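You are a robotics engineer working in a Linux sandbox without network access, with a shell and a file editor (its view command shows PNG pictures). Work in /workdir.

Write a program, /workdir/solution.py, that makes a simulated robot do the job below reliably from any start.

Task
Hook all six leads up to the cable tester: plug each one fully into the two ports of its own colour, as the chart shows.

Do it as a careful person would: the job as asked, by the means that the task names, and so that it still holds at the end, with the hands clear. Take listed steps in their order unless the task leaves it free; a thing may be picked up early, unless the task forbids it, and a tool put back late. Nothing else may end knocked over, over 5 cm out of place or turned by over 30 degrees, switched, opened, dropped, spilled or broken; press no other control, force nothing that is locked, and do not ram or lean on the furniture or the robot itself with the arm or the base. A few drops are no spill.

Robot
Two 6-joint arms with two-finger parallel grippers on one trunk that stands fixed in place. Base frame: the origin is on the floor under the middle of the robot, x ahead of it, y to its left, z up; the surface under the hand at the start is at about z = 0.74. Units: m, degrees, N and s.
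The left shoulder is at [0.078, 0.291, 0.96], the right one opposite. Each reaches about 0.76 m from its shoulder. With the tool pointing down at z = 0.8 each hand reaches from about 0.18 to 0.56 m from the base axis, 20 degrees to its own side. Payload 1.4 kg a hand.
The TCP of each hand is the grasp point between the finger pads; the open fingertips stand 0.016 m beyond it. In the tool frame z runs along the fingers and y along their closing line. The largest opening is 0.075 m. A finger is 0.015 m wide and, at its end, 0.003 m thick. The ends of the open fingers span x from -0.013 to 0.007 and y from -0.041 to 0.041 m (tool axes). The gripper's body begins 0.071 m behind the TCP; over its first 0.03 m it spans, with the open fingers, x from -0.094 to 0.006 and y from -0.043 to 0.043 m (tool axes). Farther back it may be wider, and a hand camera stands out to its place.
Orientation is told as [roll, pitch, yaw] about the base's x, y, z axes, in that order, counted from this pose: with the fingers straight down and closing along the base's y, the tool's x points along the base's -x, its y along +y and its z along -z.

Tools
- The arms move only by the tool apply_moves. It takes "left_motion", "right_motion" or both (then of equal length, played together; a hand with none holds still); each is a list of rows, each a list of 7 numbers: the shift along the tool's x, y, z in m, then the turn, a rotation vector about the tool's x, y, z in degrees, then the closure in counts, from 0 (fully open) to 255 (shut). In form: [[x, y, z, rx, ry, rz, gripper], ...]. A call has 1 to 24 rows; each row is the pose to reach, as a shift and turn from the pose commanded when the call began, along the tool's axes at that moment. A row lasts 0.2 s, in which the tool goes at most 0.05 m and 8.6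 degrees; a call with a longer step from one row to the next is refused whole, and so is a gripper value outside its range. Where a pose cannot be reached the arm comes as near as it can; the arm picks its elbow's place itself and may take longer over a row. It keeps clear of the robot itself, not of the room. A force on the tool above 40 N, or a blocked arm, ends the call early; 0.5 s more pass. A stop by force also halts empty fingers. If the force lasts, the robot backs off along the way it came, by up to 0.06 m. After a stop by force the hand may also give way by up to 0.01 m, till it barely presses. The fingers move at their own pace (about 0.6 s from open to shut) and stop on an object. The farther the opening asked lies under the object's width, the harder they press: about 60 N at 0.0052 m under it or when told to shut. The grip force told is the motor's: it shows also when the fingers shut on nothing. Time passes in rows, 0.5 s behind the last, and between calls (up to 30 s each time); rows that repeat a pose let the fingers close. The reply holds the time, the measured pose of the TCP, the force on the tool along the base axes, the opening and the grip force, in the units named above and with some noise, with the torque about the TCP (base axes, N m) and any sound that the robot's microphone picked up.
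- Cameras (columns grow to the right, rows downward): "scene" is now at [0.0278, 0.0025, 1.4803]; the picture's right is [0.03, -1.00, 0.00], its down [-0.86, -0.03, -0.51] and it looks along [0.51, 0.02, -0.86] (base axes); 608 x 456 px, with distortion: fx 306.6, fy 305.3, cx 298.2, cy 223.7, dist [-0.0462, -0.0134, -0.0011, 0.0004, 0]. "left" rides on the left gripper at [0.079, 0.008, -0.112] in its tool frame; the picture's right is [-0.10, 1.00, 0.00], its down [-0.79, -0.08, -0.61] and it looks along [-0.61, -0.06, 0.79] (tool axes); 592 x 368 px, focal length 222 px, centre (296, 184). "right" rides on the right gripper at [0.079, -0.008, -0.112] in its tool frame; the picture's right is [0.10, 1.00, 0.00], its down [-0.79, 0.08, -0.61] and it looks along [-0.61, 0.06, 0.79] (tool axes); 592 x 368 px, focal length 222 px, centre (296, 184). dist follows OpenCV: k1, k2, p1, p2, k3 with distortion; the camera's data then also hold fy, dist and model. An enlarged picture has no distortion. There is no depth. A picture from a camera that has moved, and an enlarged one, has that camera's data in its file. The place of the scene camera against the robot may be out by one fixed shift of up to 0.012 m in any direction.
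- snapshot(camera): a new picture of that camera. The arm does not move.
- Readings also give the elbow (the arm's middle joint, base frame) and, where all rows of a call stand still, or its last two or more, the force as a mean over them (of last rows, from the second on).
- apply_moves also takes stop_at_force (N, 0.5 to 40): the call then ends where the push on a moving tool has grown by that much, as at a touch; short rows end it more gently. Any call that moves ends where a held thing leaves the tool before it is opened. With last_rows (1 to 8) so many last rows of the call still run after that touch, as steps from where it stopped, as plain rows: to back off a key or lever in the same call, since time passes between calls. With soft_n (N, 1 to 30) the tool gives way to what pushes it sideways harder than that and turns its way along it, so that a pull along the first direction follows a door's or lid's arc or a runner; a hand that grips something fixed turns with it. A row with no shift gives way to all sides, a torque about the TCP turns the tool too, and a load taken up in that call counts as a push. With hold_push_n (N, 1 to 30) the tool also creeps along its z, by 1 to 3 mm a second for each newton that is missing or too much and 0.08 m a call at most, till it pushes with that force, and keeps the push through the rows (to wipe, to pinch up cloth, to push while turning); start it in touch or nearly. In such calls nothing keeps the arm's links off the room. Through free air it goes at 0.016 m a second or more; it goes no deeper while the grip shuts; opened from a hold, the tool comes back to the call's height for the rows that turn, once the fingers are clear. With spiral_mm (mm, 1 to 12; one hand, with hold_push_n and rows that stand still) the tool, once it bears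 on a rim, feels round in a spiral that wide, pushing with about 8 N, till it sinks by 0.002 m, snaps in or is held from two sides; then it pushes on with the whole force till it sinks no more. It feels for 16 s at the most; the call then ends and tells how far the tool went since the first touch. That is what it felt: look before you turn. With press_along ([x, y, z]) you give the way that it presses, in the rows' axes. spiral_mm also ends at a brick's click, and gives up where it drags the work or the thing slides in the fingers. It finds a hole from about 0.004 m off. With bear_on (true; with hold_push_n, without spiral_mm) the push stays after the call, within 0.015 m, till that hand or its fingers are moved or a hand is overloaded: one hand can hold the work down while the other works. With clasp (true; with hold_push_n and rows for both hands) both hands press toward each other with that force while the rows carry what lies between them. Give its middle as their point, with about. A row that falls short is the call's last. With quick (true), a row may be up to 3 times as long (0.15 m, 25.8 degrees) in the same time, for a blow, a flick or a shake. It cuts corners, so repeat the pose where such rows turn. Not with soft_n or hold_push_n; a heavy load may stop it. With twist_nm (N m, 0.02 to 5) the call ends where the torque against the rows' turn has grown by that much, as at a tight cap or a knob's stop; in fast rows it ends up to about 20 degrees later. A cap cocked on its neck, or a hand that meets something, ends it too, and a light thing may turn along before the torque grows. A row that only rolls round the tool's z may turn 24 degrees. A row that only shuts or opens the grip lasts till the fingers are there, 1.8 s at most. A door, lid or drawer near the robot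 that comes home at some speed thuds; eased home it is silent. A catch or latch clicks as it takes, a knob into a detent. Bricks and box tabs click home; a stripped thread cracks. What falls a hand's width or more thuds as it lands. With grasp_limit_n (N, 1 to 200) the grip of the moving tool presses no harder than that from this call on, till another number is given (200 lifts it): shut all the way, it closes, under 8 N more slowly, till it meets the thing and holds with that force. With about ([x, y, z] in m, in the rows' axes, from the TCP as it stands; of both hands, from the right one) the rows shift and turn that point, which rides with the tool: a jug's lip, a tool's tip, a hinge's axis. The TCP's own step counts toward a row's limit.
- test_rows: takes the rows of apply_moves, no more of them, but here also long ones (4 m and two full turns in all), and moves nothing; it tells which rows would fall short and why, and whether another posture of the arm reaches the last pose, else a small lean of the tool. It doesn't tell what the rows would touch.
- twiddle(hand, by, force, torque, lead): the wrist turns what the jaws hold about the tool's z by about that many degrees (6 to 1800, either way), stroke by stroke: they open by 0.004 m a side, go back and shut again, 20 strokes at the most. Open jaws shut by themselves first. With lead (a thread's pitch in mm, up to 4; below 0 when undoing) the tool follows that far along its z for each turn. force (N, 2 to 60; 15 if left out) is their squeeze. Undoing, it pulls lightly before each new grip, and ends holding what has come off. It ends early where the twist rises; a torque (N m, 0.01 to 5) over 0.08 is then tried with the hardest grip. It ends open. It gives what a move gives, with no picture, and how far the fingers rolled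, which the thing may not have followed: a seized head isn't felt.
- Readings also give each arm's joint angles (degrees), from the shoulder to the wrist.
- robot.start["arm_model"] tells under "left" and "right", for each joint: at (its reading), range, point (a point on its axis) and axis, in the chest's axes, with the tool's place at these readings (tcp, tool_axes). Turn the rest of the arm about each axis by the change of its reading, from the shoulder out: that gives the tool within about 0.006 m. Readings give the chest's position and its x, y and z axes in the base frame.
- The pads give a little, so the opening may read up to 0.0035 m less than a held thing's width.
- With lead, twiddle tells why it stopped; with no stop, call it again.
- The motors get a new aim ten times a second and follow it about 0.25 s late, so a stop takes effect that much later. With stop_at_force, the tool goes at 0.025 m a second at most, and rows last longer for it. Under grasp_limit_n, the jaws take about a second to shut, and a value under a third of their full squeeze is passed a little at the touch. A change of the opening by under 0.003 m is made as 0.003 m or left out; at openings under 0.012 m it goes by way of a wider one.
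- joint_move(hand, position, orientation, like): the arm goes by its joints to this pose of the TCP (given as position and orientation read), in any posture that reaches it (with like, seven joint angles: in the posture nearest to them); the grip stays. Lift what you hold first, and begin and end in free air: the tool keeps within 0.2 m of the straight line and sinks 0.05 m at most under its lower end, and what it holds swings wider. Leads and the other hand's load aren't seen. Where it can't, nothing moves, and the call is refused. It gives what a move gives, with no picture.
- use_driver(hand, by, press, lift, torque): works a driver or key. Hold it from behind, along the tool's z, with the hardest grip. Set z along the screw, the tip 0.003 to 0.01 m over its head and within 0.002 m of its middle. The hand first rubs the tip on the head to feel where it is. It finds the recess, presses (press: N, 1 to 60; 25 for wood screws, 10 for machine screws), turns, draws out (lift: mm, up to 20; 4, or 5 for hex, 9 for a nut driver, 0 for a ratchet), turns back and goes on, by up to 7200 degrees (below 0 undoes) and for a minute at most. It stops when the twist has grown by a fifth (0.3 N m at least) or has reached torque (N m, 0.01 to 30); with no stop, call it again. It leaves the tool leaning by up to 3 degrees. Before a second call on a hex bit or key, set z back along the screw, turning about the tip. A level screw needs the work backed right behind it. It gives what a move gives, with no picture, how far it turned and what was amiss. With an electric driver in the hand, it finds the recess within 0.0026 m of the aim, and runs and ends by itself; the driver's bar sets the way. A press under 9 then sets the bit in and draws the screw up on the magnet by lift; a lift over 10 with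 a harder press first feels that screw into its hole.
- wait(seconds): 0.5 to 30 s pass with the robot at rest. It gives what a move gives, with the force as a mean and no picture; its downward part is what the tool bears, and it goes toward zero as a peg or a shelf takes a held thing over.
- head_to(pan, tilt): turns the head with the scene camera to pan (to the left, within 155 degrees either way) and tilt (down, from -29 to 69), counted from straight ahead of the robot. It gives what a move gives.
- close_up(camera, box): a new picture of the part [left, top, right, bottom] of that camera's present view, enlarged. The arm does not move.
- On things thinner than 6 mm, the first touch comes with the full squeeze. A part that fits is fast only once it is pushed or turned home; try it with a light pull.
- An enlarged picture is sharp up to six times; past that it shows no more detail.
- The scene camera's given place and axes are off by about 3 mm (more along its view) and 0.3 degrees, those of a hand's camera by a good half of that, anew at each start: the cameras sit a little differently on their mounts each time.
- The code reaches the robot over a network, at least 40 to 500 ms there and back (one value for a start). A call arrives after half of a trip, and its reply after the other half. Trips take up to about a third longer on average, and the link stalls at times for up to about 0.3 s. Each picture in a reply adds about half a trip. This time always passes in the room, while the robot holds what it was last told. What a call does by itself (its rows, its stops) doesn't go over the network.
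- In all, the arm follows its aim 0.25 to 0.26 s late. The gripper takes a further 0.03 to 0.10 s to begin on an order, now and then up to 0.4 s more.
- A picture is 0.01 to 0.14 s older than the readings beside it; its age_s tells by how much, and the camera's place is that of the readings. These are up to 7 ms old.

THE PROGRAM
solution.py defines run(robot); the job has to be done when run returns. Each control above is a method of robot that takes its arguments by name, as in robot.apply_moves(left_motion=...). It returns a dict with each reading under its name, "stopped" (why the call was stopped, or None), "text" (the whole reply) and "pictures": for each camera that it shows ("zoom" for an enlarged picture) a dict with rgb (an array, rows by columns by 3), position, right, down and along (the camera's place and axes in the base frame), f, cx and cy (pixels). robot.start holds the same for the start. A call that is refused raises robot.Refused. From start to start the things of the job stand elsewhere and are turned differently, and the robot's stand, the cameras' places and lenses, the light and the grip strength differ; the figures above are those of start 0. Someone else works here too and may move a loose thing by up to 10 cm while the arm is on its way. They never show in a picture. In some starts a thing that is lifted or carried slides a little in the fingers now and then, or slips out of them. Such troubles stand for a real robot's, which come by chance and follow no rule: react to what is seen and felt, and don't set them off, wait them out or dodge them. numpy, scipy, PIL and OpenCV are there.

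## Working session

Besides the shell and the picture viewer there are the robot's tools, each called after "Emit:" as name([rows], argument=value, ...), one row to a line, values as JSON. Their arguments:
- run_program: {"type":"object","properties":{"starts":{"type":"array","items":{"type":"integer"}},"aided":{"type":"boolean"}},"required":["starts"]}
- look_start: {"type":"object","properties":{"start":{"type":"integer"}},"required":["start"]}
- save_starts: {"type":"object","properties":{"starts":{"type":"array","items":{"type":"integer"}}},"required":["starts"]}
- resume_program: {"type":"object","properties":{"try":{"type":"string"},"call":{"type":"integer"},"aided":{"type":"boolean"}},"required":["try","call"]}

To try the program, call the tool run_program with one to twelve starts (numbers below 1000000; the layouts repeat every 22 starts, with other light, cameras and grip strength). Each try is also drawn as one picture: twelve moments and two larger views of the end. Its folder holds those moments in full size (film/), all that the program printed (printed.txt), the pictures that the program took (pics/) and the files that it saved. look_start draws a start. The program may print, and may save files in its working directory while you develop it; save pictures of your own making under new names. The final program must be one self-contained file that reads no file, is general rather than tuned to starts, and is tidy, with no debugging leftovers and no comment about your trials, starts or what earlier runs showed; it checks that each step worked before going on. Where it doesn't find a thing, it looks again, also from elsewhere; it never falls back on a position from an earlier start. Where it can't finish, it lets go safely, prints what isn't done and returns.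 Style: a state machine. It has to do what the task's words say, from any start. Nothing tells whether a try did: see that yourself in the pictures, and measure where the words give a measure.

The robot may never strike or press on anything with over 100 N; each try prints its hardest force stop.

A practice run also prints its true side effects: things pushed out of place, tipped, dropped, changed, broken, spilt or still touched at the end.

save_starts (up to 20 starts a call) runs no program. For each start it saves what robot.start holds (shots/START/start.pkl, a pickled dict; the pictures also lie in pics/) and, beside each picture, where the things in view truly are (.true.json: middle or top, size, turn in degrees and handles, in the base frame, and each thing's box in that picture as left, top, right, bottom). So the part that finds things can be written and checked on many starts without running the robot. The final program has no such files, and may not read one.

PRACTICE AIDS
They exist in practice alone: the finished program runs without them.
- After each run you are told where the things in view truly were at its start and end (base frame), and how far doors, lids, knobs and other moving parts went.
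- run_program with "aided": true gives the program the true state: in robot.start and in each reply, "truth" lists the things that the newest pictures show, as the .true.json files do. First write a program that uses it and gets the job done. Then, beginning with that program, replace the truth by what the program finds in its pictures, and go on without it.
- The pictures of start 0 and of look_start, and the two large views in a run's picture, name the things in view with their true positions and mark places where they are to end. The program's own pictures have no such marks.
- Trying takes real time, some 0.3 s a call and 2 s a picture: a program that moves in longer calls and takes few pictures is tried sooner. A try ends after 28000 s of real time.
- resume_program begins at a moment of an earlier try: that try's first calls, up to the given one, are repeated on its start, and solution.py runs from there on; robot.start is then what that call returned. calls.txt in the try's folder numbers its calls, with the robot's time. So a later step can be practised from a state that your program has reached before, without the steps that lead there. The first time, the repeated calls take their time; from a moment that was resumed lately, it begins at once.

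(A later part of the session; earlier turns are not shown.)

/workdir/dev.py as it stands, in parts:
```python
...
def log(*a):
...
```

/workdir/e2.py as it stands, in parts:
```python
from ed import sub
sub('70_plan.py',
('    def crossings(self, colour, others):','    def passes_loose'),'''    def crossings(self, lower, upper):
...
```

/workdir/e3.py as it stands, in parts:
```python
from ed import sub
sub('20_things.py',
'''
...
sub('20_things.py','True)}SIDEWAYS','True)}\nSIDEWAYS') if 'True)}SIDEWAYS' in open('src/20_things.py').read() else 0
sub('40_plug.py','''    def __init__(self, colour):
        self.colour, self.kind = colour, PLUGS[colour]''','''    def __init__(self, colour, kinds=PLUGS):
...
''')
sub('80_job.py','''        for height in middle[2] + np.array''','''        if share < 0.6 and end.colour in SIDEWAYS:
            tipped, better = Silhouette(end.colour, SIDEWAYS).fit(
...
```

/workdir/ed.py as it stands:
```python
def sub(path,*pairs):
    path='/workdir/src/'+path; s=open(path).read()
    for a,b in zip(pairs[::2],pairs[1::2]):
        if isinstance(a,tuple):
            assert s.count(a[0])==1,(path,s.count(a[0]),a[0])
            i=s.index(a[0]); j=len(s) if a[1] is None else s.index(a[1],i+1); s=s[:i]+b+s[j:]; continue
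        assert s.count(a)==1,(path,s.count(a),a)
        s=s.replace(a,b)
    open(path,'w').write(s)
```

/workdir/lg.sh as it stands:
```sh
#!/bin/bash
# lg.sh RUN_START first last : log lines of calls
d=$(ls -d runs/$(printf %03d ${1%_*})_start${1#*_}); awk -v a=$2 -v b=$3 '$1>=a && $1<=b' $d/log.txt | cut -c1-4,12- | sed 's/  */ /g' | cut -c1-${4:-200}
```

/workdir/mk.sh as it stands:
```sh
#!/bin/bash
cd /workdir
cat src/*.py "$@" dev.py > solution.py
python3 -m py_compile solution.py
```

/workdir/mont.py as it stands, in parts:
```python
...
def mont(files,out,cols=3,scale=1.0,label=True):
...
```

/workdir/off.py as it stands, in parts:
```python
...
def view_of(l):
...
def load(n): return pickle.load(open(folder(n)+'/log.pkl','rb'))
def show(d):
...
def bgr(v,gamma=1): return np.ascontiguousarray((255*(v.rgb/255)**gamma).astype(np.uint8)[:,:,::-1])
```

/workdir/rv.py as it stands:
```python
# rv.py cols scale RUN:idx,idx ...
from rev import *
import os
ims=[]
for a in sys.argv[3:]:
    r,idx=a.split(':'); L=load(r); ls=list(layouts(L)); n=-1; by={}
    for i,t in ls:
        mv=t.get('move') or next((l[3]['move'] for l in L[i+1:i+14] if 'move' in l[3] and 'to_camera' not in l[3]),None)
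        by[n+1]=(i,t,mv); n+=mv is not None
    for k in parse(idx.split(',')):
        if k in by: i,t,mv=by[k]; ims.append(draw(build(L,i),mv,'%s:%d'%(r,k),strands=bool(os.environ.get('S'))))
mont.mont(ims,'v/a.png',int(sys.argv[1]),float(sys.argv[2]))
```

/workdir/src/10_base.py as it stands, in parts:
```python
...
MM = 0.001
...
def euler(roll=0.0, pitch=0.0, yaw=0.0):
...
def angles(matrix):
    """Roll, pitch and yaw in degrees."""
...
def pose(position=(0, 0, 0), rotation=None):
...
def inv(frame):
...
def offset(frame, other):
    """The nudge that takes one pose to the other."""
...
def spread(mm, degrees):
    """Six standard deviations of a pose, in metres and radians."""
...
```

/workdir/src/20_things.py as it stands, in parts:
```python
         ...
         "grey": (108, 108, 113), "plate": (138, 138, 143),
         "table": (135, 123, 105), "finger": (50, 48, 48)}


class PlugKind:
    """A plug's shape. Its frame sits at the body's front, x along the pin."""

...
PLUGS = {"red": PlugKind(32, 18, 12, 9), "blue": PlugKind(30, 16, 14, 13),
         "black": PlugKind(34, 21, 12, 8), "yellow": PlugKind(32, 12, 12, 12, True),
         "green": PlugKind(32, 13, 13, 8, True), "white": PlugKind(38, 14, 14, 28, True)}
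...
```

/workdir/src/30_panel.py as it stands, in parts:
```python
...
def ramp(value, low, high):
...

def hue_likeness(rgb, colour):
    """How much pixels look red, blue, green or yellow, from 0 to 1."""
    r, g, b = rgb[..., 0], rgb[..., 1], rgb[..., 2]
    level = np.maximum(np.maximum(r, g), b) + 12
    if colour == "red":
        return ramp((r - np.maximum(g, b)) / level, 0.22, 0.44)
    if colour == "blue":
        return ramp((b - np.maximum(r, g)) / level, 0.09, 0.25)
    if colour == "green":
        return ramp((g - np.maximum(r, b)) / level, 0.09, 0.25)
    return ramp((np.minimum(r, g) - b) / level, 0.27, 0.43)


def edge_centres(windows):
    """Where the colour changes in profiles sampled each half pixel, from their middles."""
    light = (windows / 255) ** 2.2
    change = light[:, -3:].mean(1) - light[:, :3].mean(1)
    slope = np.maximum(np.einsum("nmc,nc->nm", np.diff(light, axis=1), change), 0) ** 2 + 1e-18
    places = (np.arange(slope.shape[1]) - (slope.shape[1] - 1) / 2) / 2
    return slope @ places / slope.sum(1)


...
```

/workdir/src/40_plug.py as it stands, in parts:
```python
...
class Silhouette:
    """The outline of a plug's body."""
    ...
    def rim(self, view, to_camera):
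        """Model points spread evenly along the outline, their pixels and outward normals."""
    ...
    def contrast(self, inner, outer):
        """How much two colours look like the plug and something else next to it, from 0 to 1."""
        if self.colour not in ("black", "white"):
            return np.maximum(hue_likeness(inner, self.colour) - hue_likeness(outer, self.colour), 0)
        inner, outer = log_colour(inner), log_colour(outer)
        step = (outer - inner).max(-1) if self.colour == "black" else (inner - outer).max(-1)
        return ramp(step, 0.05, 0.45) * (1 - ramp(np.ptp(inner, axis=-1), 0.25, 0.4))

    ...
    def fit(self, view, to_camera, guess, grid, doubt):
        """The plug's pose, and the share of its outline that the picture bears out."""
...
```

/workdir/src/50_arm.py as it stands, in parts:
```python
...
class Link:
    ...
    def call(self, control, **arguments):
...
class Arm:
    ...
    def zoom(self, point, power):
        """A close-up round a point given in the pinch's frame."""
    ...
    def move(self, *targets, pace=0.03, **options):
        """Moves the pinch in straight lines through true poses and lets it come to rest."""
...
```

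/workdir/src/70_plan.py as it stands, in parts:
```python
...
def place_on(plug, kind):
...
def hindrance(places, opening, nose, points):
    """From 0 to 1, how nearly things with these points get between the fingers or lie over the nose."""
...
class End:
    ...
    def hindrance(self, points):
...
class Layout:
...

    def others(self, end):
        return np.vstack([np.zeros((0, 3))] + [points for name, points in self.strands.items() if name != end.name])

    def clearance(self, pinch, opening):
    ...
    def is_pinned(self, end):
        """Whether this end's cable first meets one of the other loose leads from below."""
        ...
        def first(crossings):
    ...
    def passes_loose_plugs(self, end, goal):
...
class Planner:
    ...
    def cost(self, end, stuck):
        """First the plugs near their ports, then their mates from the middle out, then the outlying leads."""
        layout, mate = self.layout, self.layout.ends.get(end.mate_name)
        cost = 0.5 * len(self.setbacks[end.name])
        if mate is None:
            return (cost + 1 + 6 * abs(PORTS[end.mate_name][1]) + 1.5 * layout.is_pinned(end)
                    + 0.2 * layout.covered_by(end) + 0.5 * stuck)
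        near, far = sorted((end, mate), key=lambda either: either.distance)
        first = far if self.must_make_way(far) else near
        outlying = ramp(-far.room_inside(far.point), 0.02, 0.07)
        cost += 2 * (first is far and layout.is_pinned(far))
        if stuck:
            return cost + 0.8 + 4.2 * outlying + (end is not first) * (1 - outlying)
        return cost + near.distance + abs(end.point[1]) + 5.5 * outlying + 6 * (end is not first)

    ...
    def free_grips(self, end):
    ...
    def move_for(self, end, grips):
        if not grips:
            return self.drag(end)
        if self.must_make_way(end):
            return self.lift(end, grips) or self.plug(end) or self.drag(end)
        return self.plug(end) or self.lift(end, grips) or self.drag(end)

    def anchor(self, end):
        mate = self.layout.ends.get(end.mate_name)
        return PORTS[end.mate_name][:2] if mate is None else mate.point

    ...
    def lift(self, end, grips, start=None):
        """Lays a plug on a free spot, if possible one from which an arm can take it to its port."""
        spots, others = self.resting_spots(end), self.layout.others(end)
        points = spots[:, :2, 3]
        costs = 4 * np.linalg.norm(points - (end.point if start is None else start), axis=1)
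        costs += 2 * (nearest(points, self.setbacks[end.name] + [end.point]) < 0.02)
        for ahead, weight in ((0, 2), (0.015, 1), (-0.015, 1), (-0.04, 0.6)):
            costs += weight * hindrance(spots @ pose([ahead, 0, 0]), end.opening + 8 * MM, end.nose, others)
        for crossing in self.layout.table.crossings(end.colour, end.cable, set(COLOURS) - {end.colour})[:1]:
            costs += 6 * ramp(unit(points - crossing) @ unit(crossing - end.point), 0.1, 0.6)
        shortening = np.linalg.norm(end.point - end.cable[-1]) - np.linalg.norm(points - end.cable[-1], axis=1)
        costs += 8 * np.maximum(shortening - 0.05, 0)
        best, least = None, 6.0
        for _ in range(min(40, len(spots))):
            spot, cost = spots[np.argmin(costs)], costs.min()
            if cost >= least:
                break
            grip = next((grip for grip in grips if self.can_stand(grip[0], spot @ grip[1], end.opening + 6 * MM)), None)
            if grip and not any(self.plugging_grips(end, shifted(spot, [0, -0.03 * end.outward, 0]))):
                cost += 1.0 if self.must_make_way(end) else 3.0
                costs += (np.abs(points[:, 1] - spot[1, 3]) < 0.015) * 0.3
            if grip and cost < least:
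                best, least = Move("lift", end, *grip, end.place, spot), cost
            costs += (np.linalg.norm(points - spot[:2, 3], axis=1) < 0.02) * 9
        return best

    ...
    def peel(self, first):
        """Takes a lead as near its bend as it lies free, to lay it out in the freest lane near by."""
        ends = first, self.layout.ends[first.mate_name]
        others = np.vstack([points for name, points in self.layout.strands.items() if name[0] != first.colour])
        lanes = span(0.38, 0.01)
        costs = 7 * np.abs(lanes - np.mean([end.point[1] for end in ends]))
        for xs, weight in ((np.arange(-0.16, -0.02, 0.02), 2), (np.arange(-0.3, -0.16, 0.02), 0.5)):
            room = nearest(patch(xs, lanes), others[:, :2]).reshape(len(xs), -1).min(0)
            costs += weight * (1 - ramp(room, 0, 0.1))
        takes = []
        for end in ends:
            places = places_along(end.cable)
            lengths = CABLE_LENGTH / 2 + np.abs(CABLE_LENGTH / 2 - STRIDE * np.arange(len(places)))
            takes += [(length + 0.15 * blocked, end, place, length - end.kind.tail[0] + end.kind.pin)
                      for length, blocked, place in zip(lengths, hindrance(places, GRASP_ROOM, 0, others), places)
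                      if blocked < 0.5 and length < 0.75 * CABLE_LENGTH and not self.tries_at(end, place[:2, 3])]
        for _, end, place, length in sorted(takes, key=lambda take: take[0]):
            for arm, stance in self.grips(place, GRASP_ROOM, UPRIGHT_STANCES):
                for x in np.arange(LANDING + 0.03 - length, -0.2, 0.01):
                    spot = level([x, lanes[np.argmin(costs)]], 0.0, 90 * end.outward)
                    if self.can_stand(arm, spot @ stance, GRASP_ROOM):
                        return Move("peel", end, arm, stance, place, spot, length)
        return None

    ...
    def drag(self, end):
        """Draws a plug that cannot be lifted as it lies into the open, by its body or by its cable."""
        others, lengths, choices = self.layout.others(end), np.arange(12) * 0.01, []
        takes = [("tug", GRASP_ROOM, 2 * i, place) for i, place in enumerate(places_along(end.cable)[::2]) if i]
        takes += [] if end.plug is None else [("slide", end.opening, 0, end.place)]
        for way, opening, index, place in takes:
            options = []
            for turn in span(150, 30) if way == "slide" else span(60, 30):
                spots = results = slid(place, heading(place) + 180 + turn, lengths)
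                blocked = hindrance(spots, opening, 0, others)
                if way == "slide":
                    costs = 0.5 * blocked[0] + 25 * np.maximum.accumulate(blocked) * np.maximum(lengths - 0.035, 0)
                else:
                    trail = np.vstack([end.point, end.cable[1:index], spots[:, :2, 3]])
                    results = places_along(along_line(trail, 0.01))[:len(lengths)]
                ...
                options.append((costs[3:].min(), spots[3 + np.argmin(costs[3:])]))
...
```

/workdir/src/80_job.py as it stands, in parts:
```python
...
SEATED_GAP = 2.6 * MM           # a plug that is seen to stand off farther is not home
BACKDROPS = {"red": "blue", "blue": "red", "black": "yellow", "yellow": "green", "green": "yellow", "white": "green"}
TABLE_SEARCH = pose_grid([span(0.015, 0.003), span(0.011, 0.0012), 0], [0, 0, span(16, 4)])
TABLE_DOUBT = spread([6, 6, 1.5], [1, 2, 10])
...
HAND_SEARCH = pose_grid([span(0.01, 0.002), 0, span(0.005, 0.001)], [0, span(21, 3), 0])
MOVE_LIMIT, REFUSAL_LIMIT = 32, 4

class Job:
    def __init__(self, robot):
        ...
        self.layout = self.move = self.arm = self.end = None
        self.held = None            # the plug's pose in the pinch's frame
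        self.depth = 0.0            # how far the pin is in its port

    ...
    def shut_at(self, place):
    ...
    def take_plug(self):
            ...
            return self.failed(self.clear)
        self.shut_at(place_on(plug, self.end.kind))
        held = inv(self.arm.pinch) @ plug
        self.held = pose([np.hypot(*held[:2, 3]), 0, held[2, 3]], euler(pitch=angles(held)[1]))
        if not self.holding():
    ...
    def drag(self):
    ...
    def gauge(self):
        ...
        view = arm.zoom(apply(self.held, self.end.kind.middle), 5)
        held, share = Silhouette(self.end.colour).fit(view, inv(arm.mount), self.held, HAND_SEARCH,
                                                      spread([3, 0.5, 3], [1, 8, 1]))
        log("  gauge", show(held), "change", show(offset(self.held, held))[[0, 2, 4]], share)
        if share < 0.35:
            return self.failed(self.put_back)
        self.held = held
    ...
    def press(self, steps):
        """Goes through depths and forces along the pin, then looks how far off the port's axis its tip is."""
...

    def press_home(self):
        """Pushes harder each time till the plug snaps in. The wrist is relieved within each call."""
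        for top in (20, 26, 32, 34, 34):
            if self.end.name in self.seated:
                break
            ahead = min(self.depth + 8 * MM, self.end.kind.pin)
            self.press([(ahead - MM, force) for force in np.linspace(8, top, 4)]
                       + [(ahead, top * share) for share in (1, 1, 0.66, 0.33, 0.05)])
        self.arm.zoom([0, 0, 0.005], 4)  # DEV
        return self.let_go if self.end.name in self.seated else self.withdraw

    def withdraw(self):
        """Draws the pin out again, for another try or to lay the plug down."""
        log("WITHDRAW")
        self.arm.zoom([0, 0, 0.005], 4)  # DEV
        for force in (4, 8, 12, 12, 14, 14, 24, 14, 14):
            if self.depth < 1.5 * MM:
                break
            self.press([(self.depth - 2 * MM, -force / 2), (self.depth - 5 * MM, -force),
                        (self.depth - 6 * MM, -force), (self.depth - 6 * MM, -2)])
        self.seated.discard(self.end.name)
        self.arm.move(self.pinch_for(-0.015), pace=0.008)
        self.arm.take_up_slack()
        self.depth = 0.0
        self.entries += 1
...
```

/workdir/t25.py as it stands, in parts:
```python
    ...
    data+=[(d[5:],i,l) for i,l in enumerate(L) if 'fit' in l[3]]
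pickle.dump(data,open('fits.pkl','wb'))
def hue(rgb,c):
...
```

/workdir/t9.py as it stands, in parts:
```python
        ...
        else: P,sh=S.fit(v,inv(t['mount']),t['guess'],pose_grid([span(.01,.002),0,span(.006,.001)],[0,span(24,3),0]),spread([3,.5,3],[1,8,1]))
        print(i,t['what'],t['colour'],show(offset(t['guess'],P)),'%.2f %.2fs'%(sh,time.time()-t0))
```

```bash
cd /workdir && python3 - <<'E'
from ed import sub
sub('30_panel.py',('def hue_likeness','def edge_centres'),'''def hue_likeness(rgb, colour, ramps=VIVID):
    """How much pixels look red, blue, green or yellow, from 0 to 1."""
    r, g, b = rgb[..., 0], rgb[..., 1], rgb[..., 2]
    if colour == "yellow":
        excess = np.minimum(r, g) - b
    else:
        own, *rest = {"red": (r, g, b), "green": (g, r, b), "blue": (b, r, g)}[colour]
        excess = own - np.maximum(*rest)
    return ramp(excess / (np.maximum(np.maximum(r, g), b) + 12), *ramps[colour])


''')
sub('20_things.py','''"finger": (50, 48, 48)}
''','''"finger": (50, 48, 48)}
# The saturations between which a colour begins to count: as a rule, and on a plug's face that glare has paled.
VIVID = {"red": (0.22, 0.44), "blue": (0.09, 0.25), "green": (0.09, 0.25), "yellow": (0.27, 0.43)}
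PALE = {"red": (0.14, 0.27), "blue": (0.04, 0.14), "green": (0.03, 0.14), "yellow": (0.19, 0.31)}
''')
sub('40_plug.py','hue_likeness(inner, self.colour) - hue_likeness(outer, self.colour)','hue_likeness(inner, self.colour, PALE) - hue_likeness(outer, self.colour, PALE)')
E
cat > t26.py <<'E'
from off import *
data=pickle.load(open('fits.pkl','rb')); P=dict(PALE); ims=[]; sh=[]
for d,i,l in data:
    t=l[3]; c=t['colour']; hand=not(t['mount'][2,3]>.06 or abs(t['guess'][1,3])>.002)
    if c in('black','white') or (not hand and abs(t['guess'][2,3]-PLUGS[c].height/2)>1e-4): continue
    v=view_of(l); out=[]
    for R in (VIVID,P):
        PALE.update(R); out.append(Silhouette(c).fit(v,inv(t['mount']),t['guess'],*((HAND_SEARCH,spread([3,.5,3],[1,8,1])) if hand else (TABLE_SEARCH,TABLE_DOUBT))))
    df=show(offset(out[0][0],out[1][0])); sh.append((hand,out[0][1],out[1][1]))
    if (np.abs(df[:3]).max()>1.5 or np.abs(df[3:]).max()>2.5) or out[1][1]<out[0][1]-.12:
        print(d,i,c,'H' if hand else 'T',df,'%.2f %.2f'%(out[0][1],out[1][1]),show(out[1][0])[4])
        im=bgr(v,.7)
        for (H,_),col in zip(out,((255,0,255),(0,255,0))):
            for p in Silhouette(c).rim(v,inv(t['mount'])@H)[1][::2]: cv2.circle(im,tuple(p.round().astype(int)),2,col,-1)
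        im=np.ascontiguousarray(im[::-1,::-1][30:-30,135:-135]); cv2.putText(im,d[1:3]+d[9:]+' '+str(i),(4,22),0,.7,(0,255,255),2); ims.append(im)
sh=np.array(sh); print(sh[sh[:,0]==1].mean(0),sh[sh[:,0]==0].mean(0))
mont.mont(ims,'v/a.png',8,.7)
E
python3 t26.py
```

```text
015_start1 219 red H [-0.2  0.2  0.  -0.   0.1  0.3] 0.67 0.54 2.5
015_start1 240 red H [-0.1  0.   0.   0.1  0.   0.1] 0.72 0.60 2.5
015_start3 204 red H [-1.8 -0.3  0.5 -0.4  0.7 -1.2] 0.69 0.64 0.9
015_start5 125 blue T [-2.   0.3  0.8  0.6  1.2  0.1] 0.89 0.86 -0.2
015_start5 375 blue H [ -0.9  -0.3   6.2   0.1 -12.2  -0.6] 0.50 0.57 10.8
015_start5 390 blue H [-4.1 -0.1 -1.1  1.2 -1.5  0.7] 0.37 0.40 36.7
015_start5 454 blue H [ 0.1 -0.1  1.3 -0.1 -2.8 -0.2] 0.58 0.67 13.2
015_start5 467 blue H [-0.  -0.   1.4 -0.  -2.9 -0.1] 0.59 0.61 6.8
015_start5 586 blue H [-0.  -0.1  1.8 -0.1 -3.8 -0.3] 0.59 0.57 12.5
015_start8 112 blue H [-1.9 -0.2  0.5 -1.   0.9 -0.7] 0.71 0.52 0.6
015_start8 133 green T [-3.8 -0.   1.5  0.2  2.1  0.2] 0.79 0.86 1.4
015_start8 315 red H [ 1.6  0.2 -0.3  0.2 -0.4  0.9] 0.57 0.55 6.0
020_start1 449 yellow H [-0.5  0.1  2.2  0.3 -4.   0.3] 0.82 0.88 13.7
020_start1 502 yellow H [-0.   0.1  5.1  0.  -9.7  0.1] 0.62 0.75 5.1
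020_start1 514 yellow H [-0.2  0.1  5.1  0.1 -9.8  0.1] 0.62 0.76 4.9
020_start1 597 yellow H [-0.5  0.3 -0.8 -0.1  1.3  0.6] 0.85 0.57 20.0
020_start1 617 yellow H [-0.1 -0.6  1.3 -0.1 -2.4 -1.1] 0.70 0.51 11.7
020_start1 654 yellow H [-0.5  0.1 -3.7 -0.   6.9  0.2] 0.83 1.03 22.1
020_start10 227 blue H [ -3.5  -0.1   7.4   0.4 -15.    0.5] 0.54 0.67 0.1
020_start10 252 blue H [ 0.2  0.   1.5 -1.5 -3.3 -0.2] 0.50 0.56 12.5
020_start10 302 blue H [ -3.9  -0.    6.4  -0.2 -13.    0.8] 0.69 0.60 4.3
020_start3 131 green T [-1.8  0.   0.7 -0.1  0.7  0.3] 0.86 0.90 0.9
020_start3 248 red T [-2.7  0.5  1.1  0.3  1.1  0. ] 0.74 0.86 0.1
020_start6 267 blue T [ 1.7 -0.1  0.6  0.  -3.3 -0.6] 0.73 0.72 1.4
020_start6 295 green T [-2.1  0.2  0.8  0.4  1.2 -0.1] 0.93 0.90 0.8
020_start7 87 blue H [-1.8  0.1  0.4  0.   0.7 -0.4] 0.61 0.61 -0.1
020_start7 360 green T [-1.7  0.1  0.6  0.2  0.4  0.4] 0.68 0.79 1.1
020_start7 412 red T [-3.7  0.7  1.2  0.2  1.2 -0.6] 0.66 0.85 5.7
020_start8 209 red T [-3.6  0.5  1.5 -0.1  1.4 -0.4] 0.86 0.86 0.3
[1.   0.63 0.64] [0.   0.92 0.93]
```

View /workdir/v/a.png

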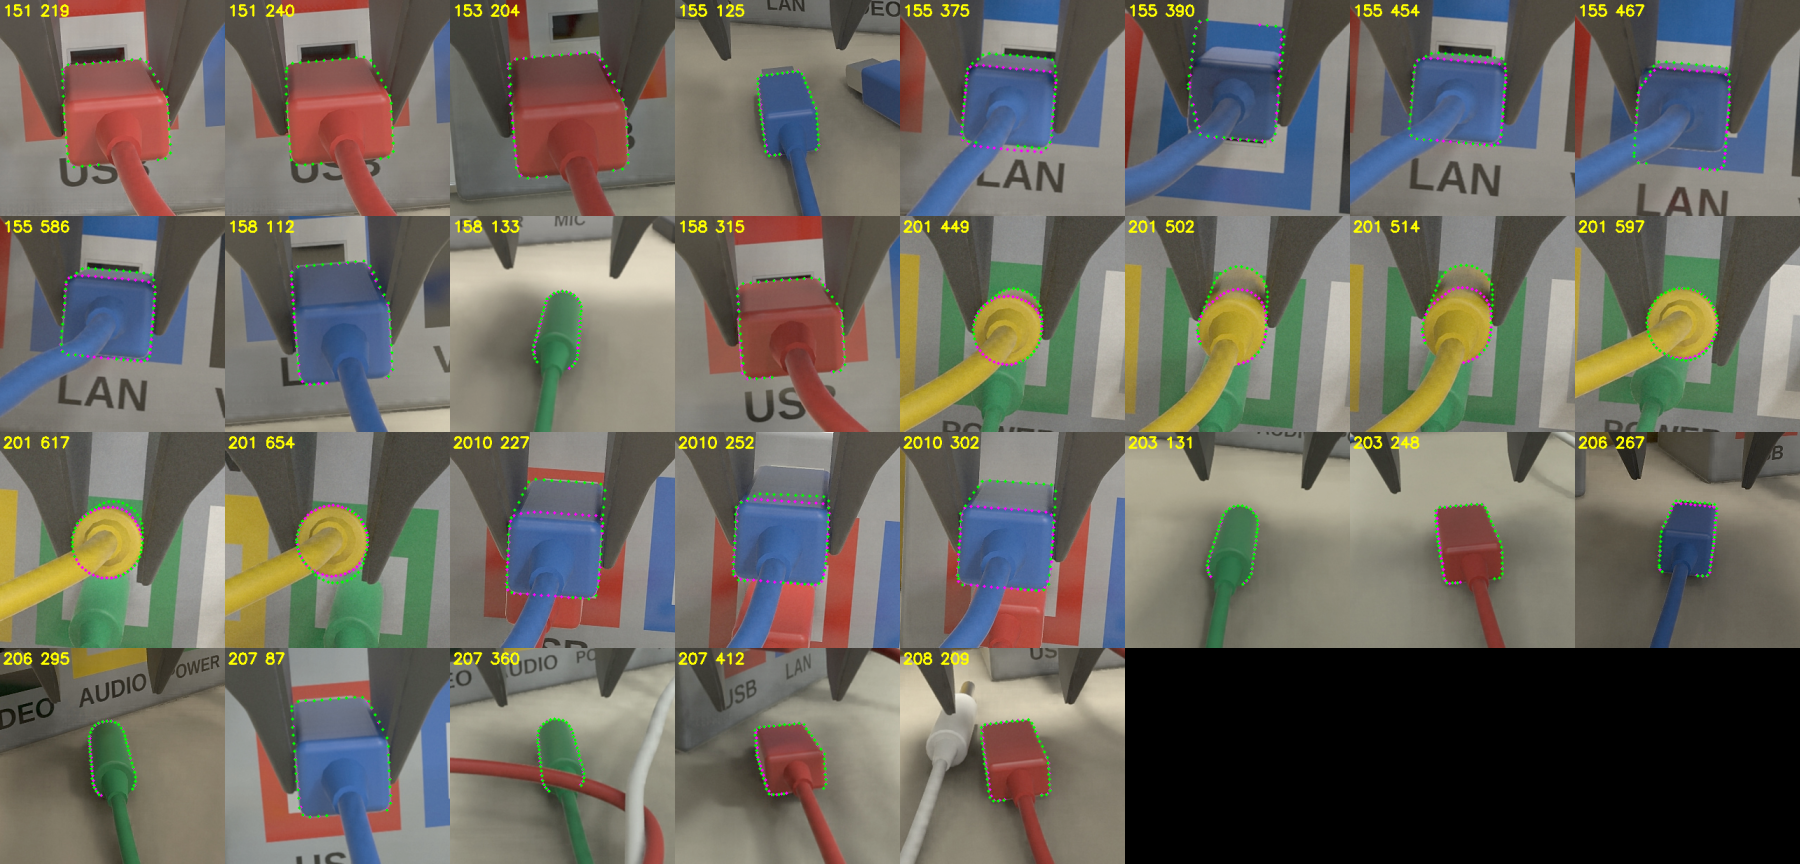

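```bash
cd /workdir && python3 - <<'E'
from ed import sub
sub('80_job.py',
'''        self.shut_at(place_on(plug, self.end.kind))
''','''        dip = np.clip(angles(plug)[1], 0, 25) * (self.move.way == "plug")
        self.shut_at(place_on(plug, self.end.kind) @ pose(rotation=euler(pitch=dip)))
''',
'''        self.held = pose([np.hypot''','''        self.held = self.taken = pose([np.hypot''',
'''        self.held = None            # the plug's pose in the pinch's frame
''','''        self.held = self.taken = None   # the plug's pose in the pinch's frame, now and as it was gripped
''',
'self.depth = 0.0            #','self.depth = 0.0                #',
'inv(arm.mount), self.held, HAND_SEARCH','inv(arm.mount), self.taken, HAND_SEARCH',
'''        if share < 0.35:
''','''        if share < 0.35 or angles(held)[1] > END_ON + 4 * len(self.setbacks[self.end.name][2:]):
''',
'BACKDROPS = ','END_ON = 12                     # degrees of dip from which the camera cannot tell how a held plug points\nBACKDROPS = ',
('    def press_home(self','        self.seated.discard'),'''    def press_home(self):
        """Pushes harder each time till the plug snaps in. The wrist is relieved within each call."""
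        aside = 0.0
        for top in (20, 26, 32, 34, 34):
            if self.end.name in self.seated or aside > 4.5 * MM:
                break
            ahead = np.clip(self.end.kind.pin, self.depth + MM, self.depth + 8 * MM)
            aside = self.press([(ahead - MM, force) for force in np.linspace(8, top, 4)]
                               + [(ahead, top * share) for share in (1, 1, 0.66, 0.33, 0.05)])
        self.arm.zoom([0, 0, 0.005], 4)  # DEV
        return self.let_go if self.end.name in self.seated else self.withdraw

    def withdraw(self):
        """Draws the pin out again, for another try or to lay the plug down."""
        log("WITHDRAW")
        force = 4.0
        for _ in range(14):
            before = self.depth
            if before < 1.5 * MM:
                break
            self.press([(before - MM, -force / 3), (before - 2 * MM, -force * 2 / 3), (before - 3 * MM, -force),
                        (before - 3 * MM, -force), (before - 5 * MM, -2)])
            force = min(force + 5, 30) if self.depth > before - 2 * MM else 6.0
''')
E
./lg.sh 20_0 117 125 200 | grep '>>'; ./lg.sh 20_8 121 129 200 | grep -v ranks; python3 rv.py 4 .6 20_0:5,10-15,18-23 20_8:14-16
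```

```text
 121 >> ["right hand out of reach, approached as far as the arm can: row 2 (row 2: the arm would meet the robot's body; short by 0.018 m and 0.0 degrees)"]
 121 ===== 3 white RETURN right PEEL [-300.6 113.4 -14. ] [ 40. 180.] [-291. 50. -90.]
 124 look failed 0 [-296.1 114.1 71.1 -0.4 39.7 165.5]
 125 >> ["right hand out of reach, approached as far as the arm can: row 2 (row 2: the arm would meet the robot's body; short by 0.012 m and 0.0 degrees)"]
 125 FAILED in approach
```

View /workdir/v/a.png

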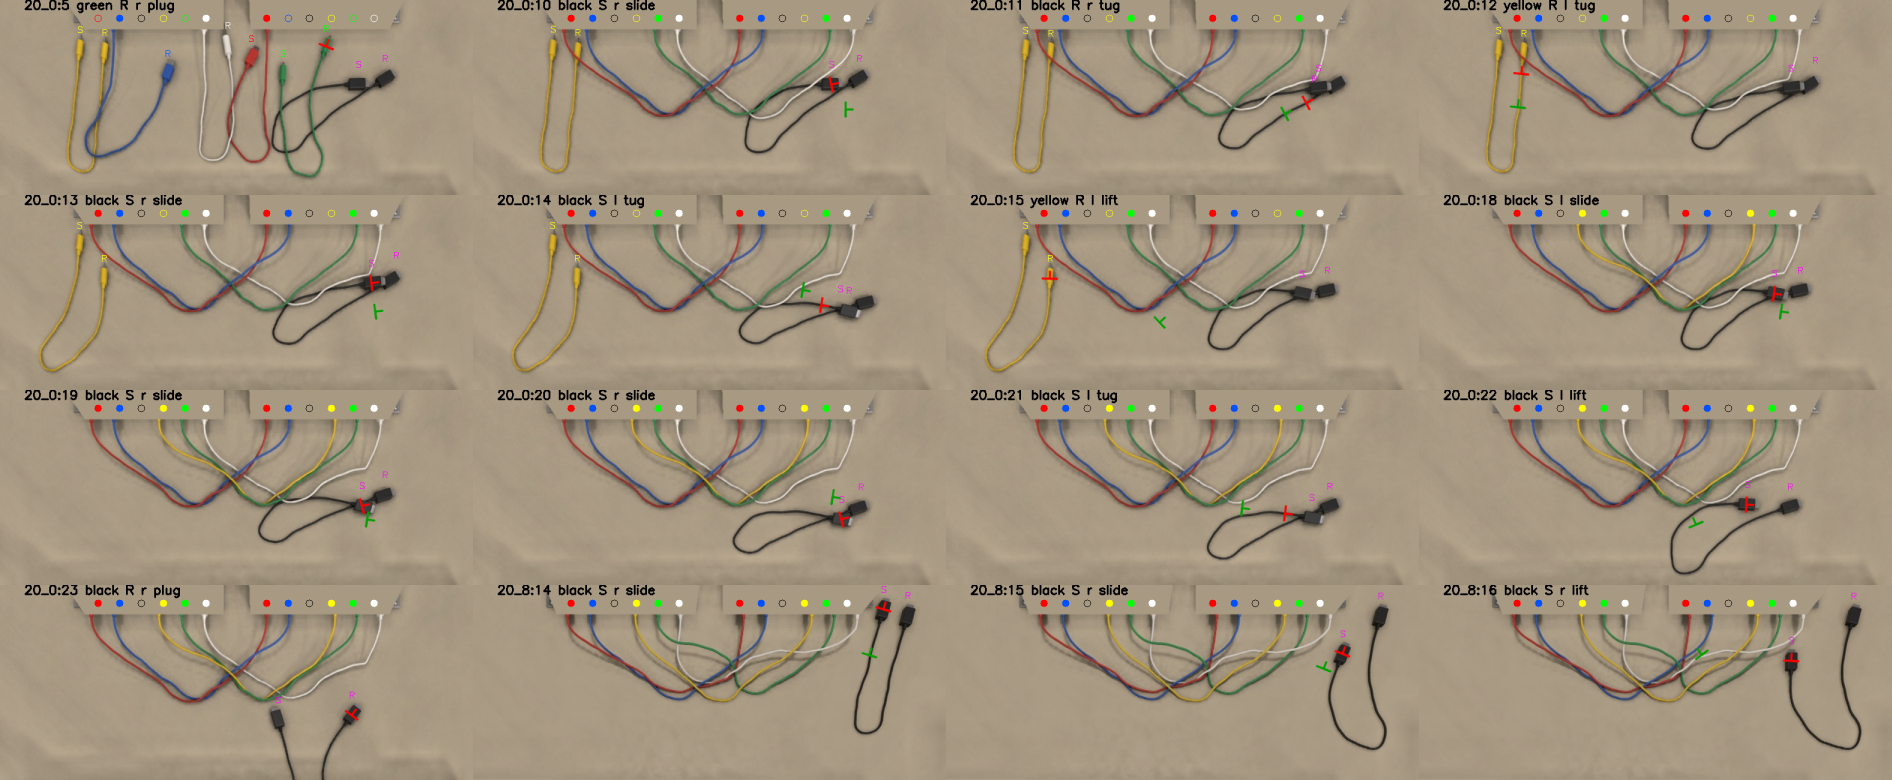

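```bash
cd /workdir && python3 rv.py 4 .6 20_5:5,6,8,11,13 20_6:4,16,17 20_7:4,6,8,9,12,16 20_1:14,15
```

```text
(no output)
```

View /workdir/v/a.png

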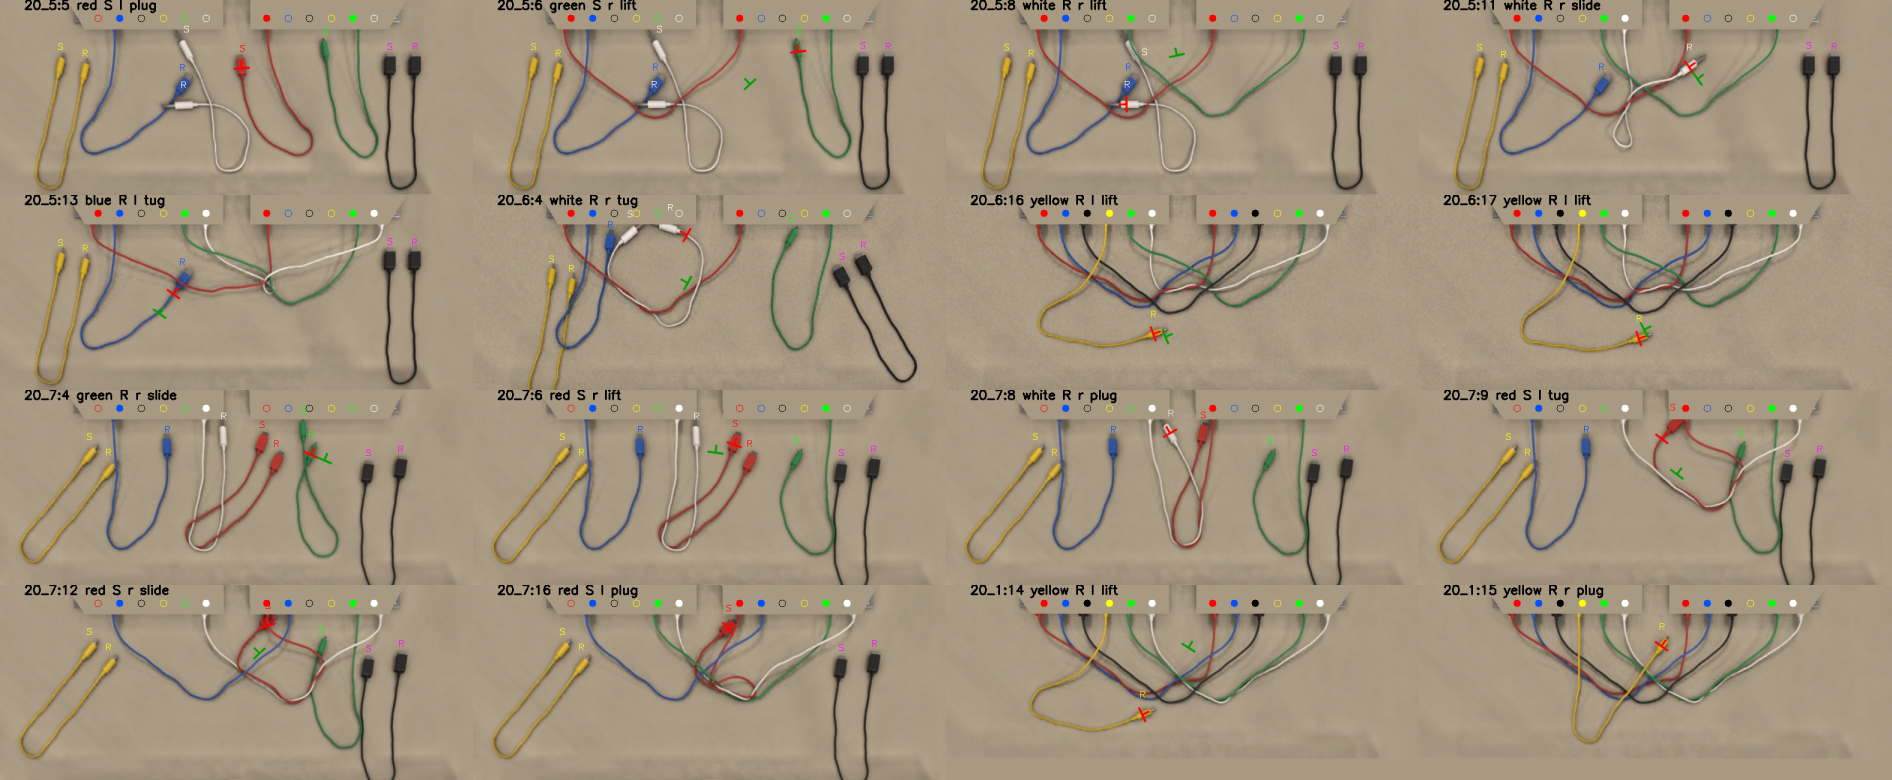

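```bash
cd /workdir && python3 - <<'E'
from ed import sub
sub('70_plan.py',
'''        cost += 2 * (first is far and layout.is_pinned(far))
''','',
'''        shortening = ''','''        costs += [1.5 * self.layout.passes_loose_plugs(end, point) for point in points]
        shortening = ''',
'''        if not grips:
            return self.drag(end)
''','''        if not grips:
            blocker = self.blocker(end)
            return blocker and self.drag(blocker) or self.drag(end)
''',
'''    def anchor(self, end):''','''    def blocker(self, end):
        """Another loose plug that keeps the fingers off this one and can itself be taken."""
        for other in self.layout.ends.values():
            if (other is not end and end.plug is not None and np.linalg.norm(other.point - end.point) < 0.08
                    and len(self.setbacks[other.name]) <= len(self.setbacks[end.name])
                    and end.hindrance(other.strand) > 0.8 and self.free_grips(other)):
                return other
        return None

    def anchor(self, end):''',
'''    def others(self, end):
        return np.vstack([np.zeros((0, 3))] + [points for name, points in self.strands.items() if name != end.name])
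''','''    def others(self, end, but=()):
        """Points along all the other ends of leads."""
        return np.vstack([np.zeros((0, 3))] + [points for name, points in self.strands.items()
                                               if name != end.name and name not in but])
''',
'''        others = np.vstack([points for name, points in self.layout.strands.items() if name[0] != first.colour])
''','''        others = self.layout.others(first, but=[first.mate_name])
''',
'''np.maximum(lengths - 0.035, 0)
''','''np.maximum(lengths - 0.035, 0)
                    costs[2:] += 1.2 * np.maximum.accumulate(hindrance(spots[2:], opening, 0, loose))
''',
'''        takes = [("tug"''','''        loose = self.layout.others(end, but=self.layout.seated)
        takes = [("tug"''')
sub('80_job.py','MOVE_LIMIT, REFUSAL_LIMIT = 32','MOVE_LIMIT, REFUSAL_LIMIT = 40')
E
./mk.sh; python3 t17.py 4 .6 20_0:10,11,18,19 20_6:0 20_5:5 20_7:4 20_8:14 | grep -v ranks
```

```text
  drag cost 2.06 0
   -> slide ('black', 'SEND') right [-0. 12.] 0.3s
  drag cost 0.08 4
   -> tug ('black', 'RETURN') right [-0.  0.] 0.3s
  drag cost 0.0 0
   -> slide ('black', 'RETURN') right [-0.  0.] 0.4s
  drag cost 0.0 0
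   -> slide ('black', 'RETURN') right [-0.  0.] 0.3s
   -> plug ('red', 'RETURN') right [-0.  0.] 0.6s
   -> plug ('red', 'SEND') left [-0.  0.] 0.6s
   -> lift ('red', 'SEND') right [-0.  0.] 0.5s
  drag cost 0.15000000000000002 0
   -> slide ('black', 'SEND') right [-0.  0.] 0.5s
```

View /workdir/v/a.png

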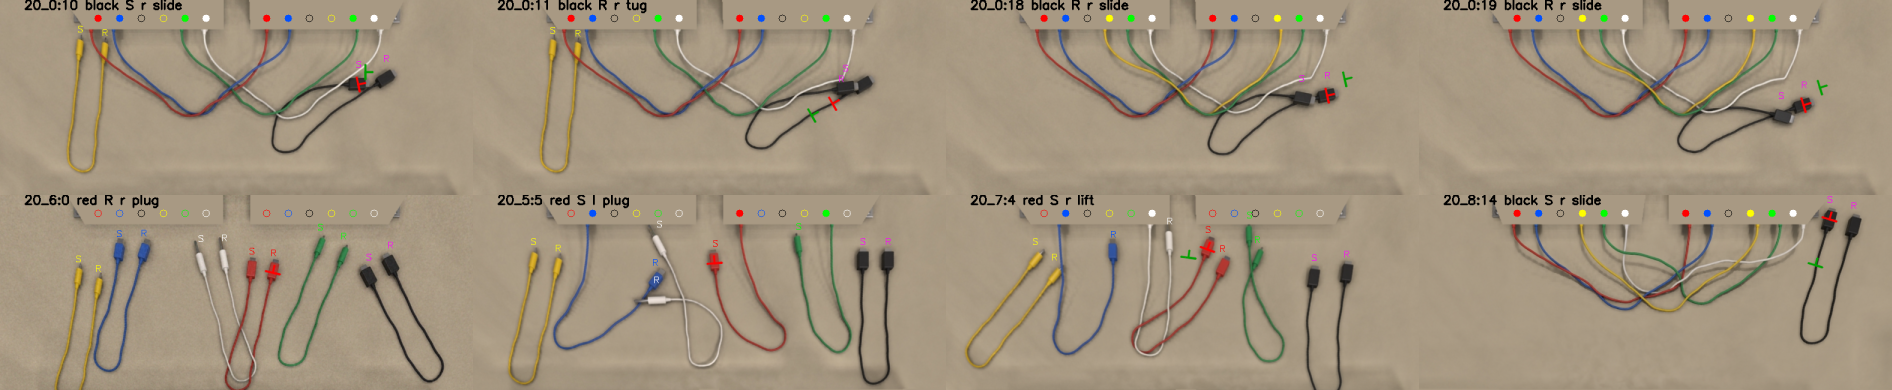

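```bash
cd /workdir && ls && wc -l src/*.py solution.py && cat mk.sh && cat dev.py | head -80
```

```text
__pycache__
an1.py
an2.py
an3.py
an4.py
an5.py
an6.py
an7.py
dev.py
draw.py
e1.py
e2.py
e3.py
ed.py
exp.py
exp_insert.py
fits.pkl
geo0.py
geo1.py
kin.py
lg.sh
lib0.py
mk.sh
mont.py
off.py
old
pics
pics.py
replay.py
res4.pkl
rev.py
runs
rv.py
setup_exp.py
shots
sm.sh
solution.py
src
start0
t1.py
t10.py
t11.py
t12.py
t13.py
t14.py
t15.py
t16.py
t17.py
t18.py
t19.py
t2.py
t20.py
t21.py
t22.py
t23.py
t24.py
t25.py
t26.py
t3.py
t4.py
t5.py
t6.py
t7.py
t8.py
t9.py
v
vis0.py
x16.py
x17.py
x18.py
x19.py
    95 src/10_base.py
    69 src/20_things.py
   190 src/30_panel.py
    72 src/40_plug.py
   312 src/50_arm.py
   188 src/55_table.py
    44 src/60_head.py
   400 src/70_plan.py
   418 src/80_job.py
  1817 solution.py
  3605 total
#!/bin/bash
cd /workdir
cat src/*.py "$@" dev.py > solution.py
python3 -m py_compile solution.py
import pickle, time, traceback, zlib
np.set_printoptions(precision=2, suppress=True, linewidth=220)
LOG=[]; LINES=[]; CLOCK=[0.0]
def log(*a):
    LINES.append('%4d %6.1f '%(len(LOG)-1,CLOCK[0])+' '.join(('%.2f'%x if isinstance(x,(float,np.floating)) else str(x)) for x in a))
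def tag(**k): LOG[-1][3].update({a:(b.copy() if hasattr(b,'copy') else b) for a,b in k.items()})
def _slim(r):
    r=dict(r); r['pictures']={c:dict(p,rgb=cv2.imencode('.jpg',np.ascontiguousarray(p['rgb'][:,:,::-1]),[cv2.IMWRITE_JPEG_QUALITY,97,cv2.IMWRITE_JPEG_SAMPLING_FACTOR,cv2.IMWRITE_JPEG_SAMPLING_FACTOR_444])[1]) for c,p in r.get('pictures',{}).items()}
    return r
class Rec:
    def __init__(s,robot): s.r=robot; s.start=robot.start; s.Refused=robot.Refused; LOG.append(('start',{},_slim(robot.start),{}))
    def __getattr__(s,n):
        if n.startswith('__'): raise AttributeError(n)
        def f(**k):
            t=time.time(); r=getattr(s.r,n)(**k); LOG.append((n,k,_slim(r),dict(dt=time.time()-t)))
            CLOCK[0]=r.get('time_s',CLOCK[0])
            extra=[l for l in r['text'].split('\n') if not l.startswith(('left_','right_','time_s','chest','head pan','left joints','right joints','taken','stops so far')) and 'has an f' not in l]
            if extra: log('   >>',extra)
            return r
        return f
_main=globals().get('experiment') or run
def run(robot):
    t=time.time(); c=time.process_time()
    try: _main(Rec(robot))
    except Exception: log(traceback.format_exc()); print(traceback.format_exc())
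    pickle.dump(LOG,open('log.pkl','wb')); open('log.txt','w').write('\n'.join(LINES)+'\n'); print('real %.0f cpu %.0f'%(time.time()-t,time.process_time()-c))
def show(d):
    if d.shape==(4,4): return np.r_[d[:3,3]/MM,angles(d)].round(1)
    return np.r_[d[:3]/MM,np.degrees(d[3:])].round(1)
```

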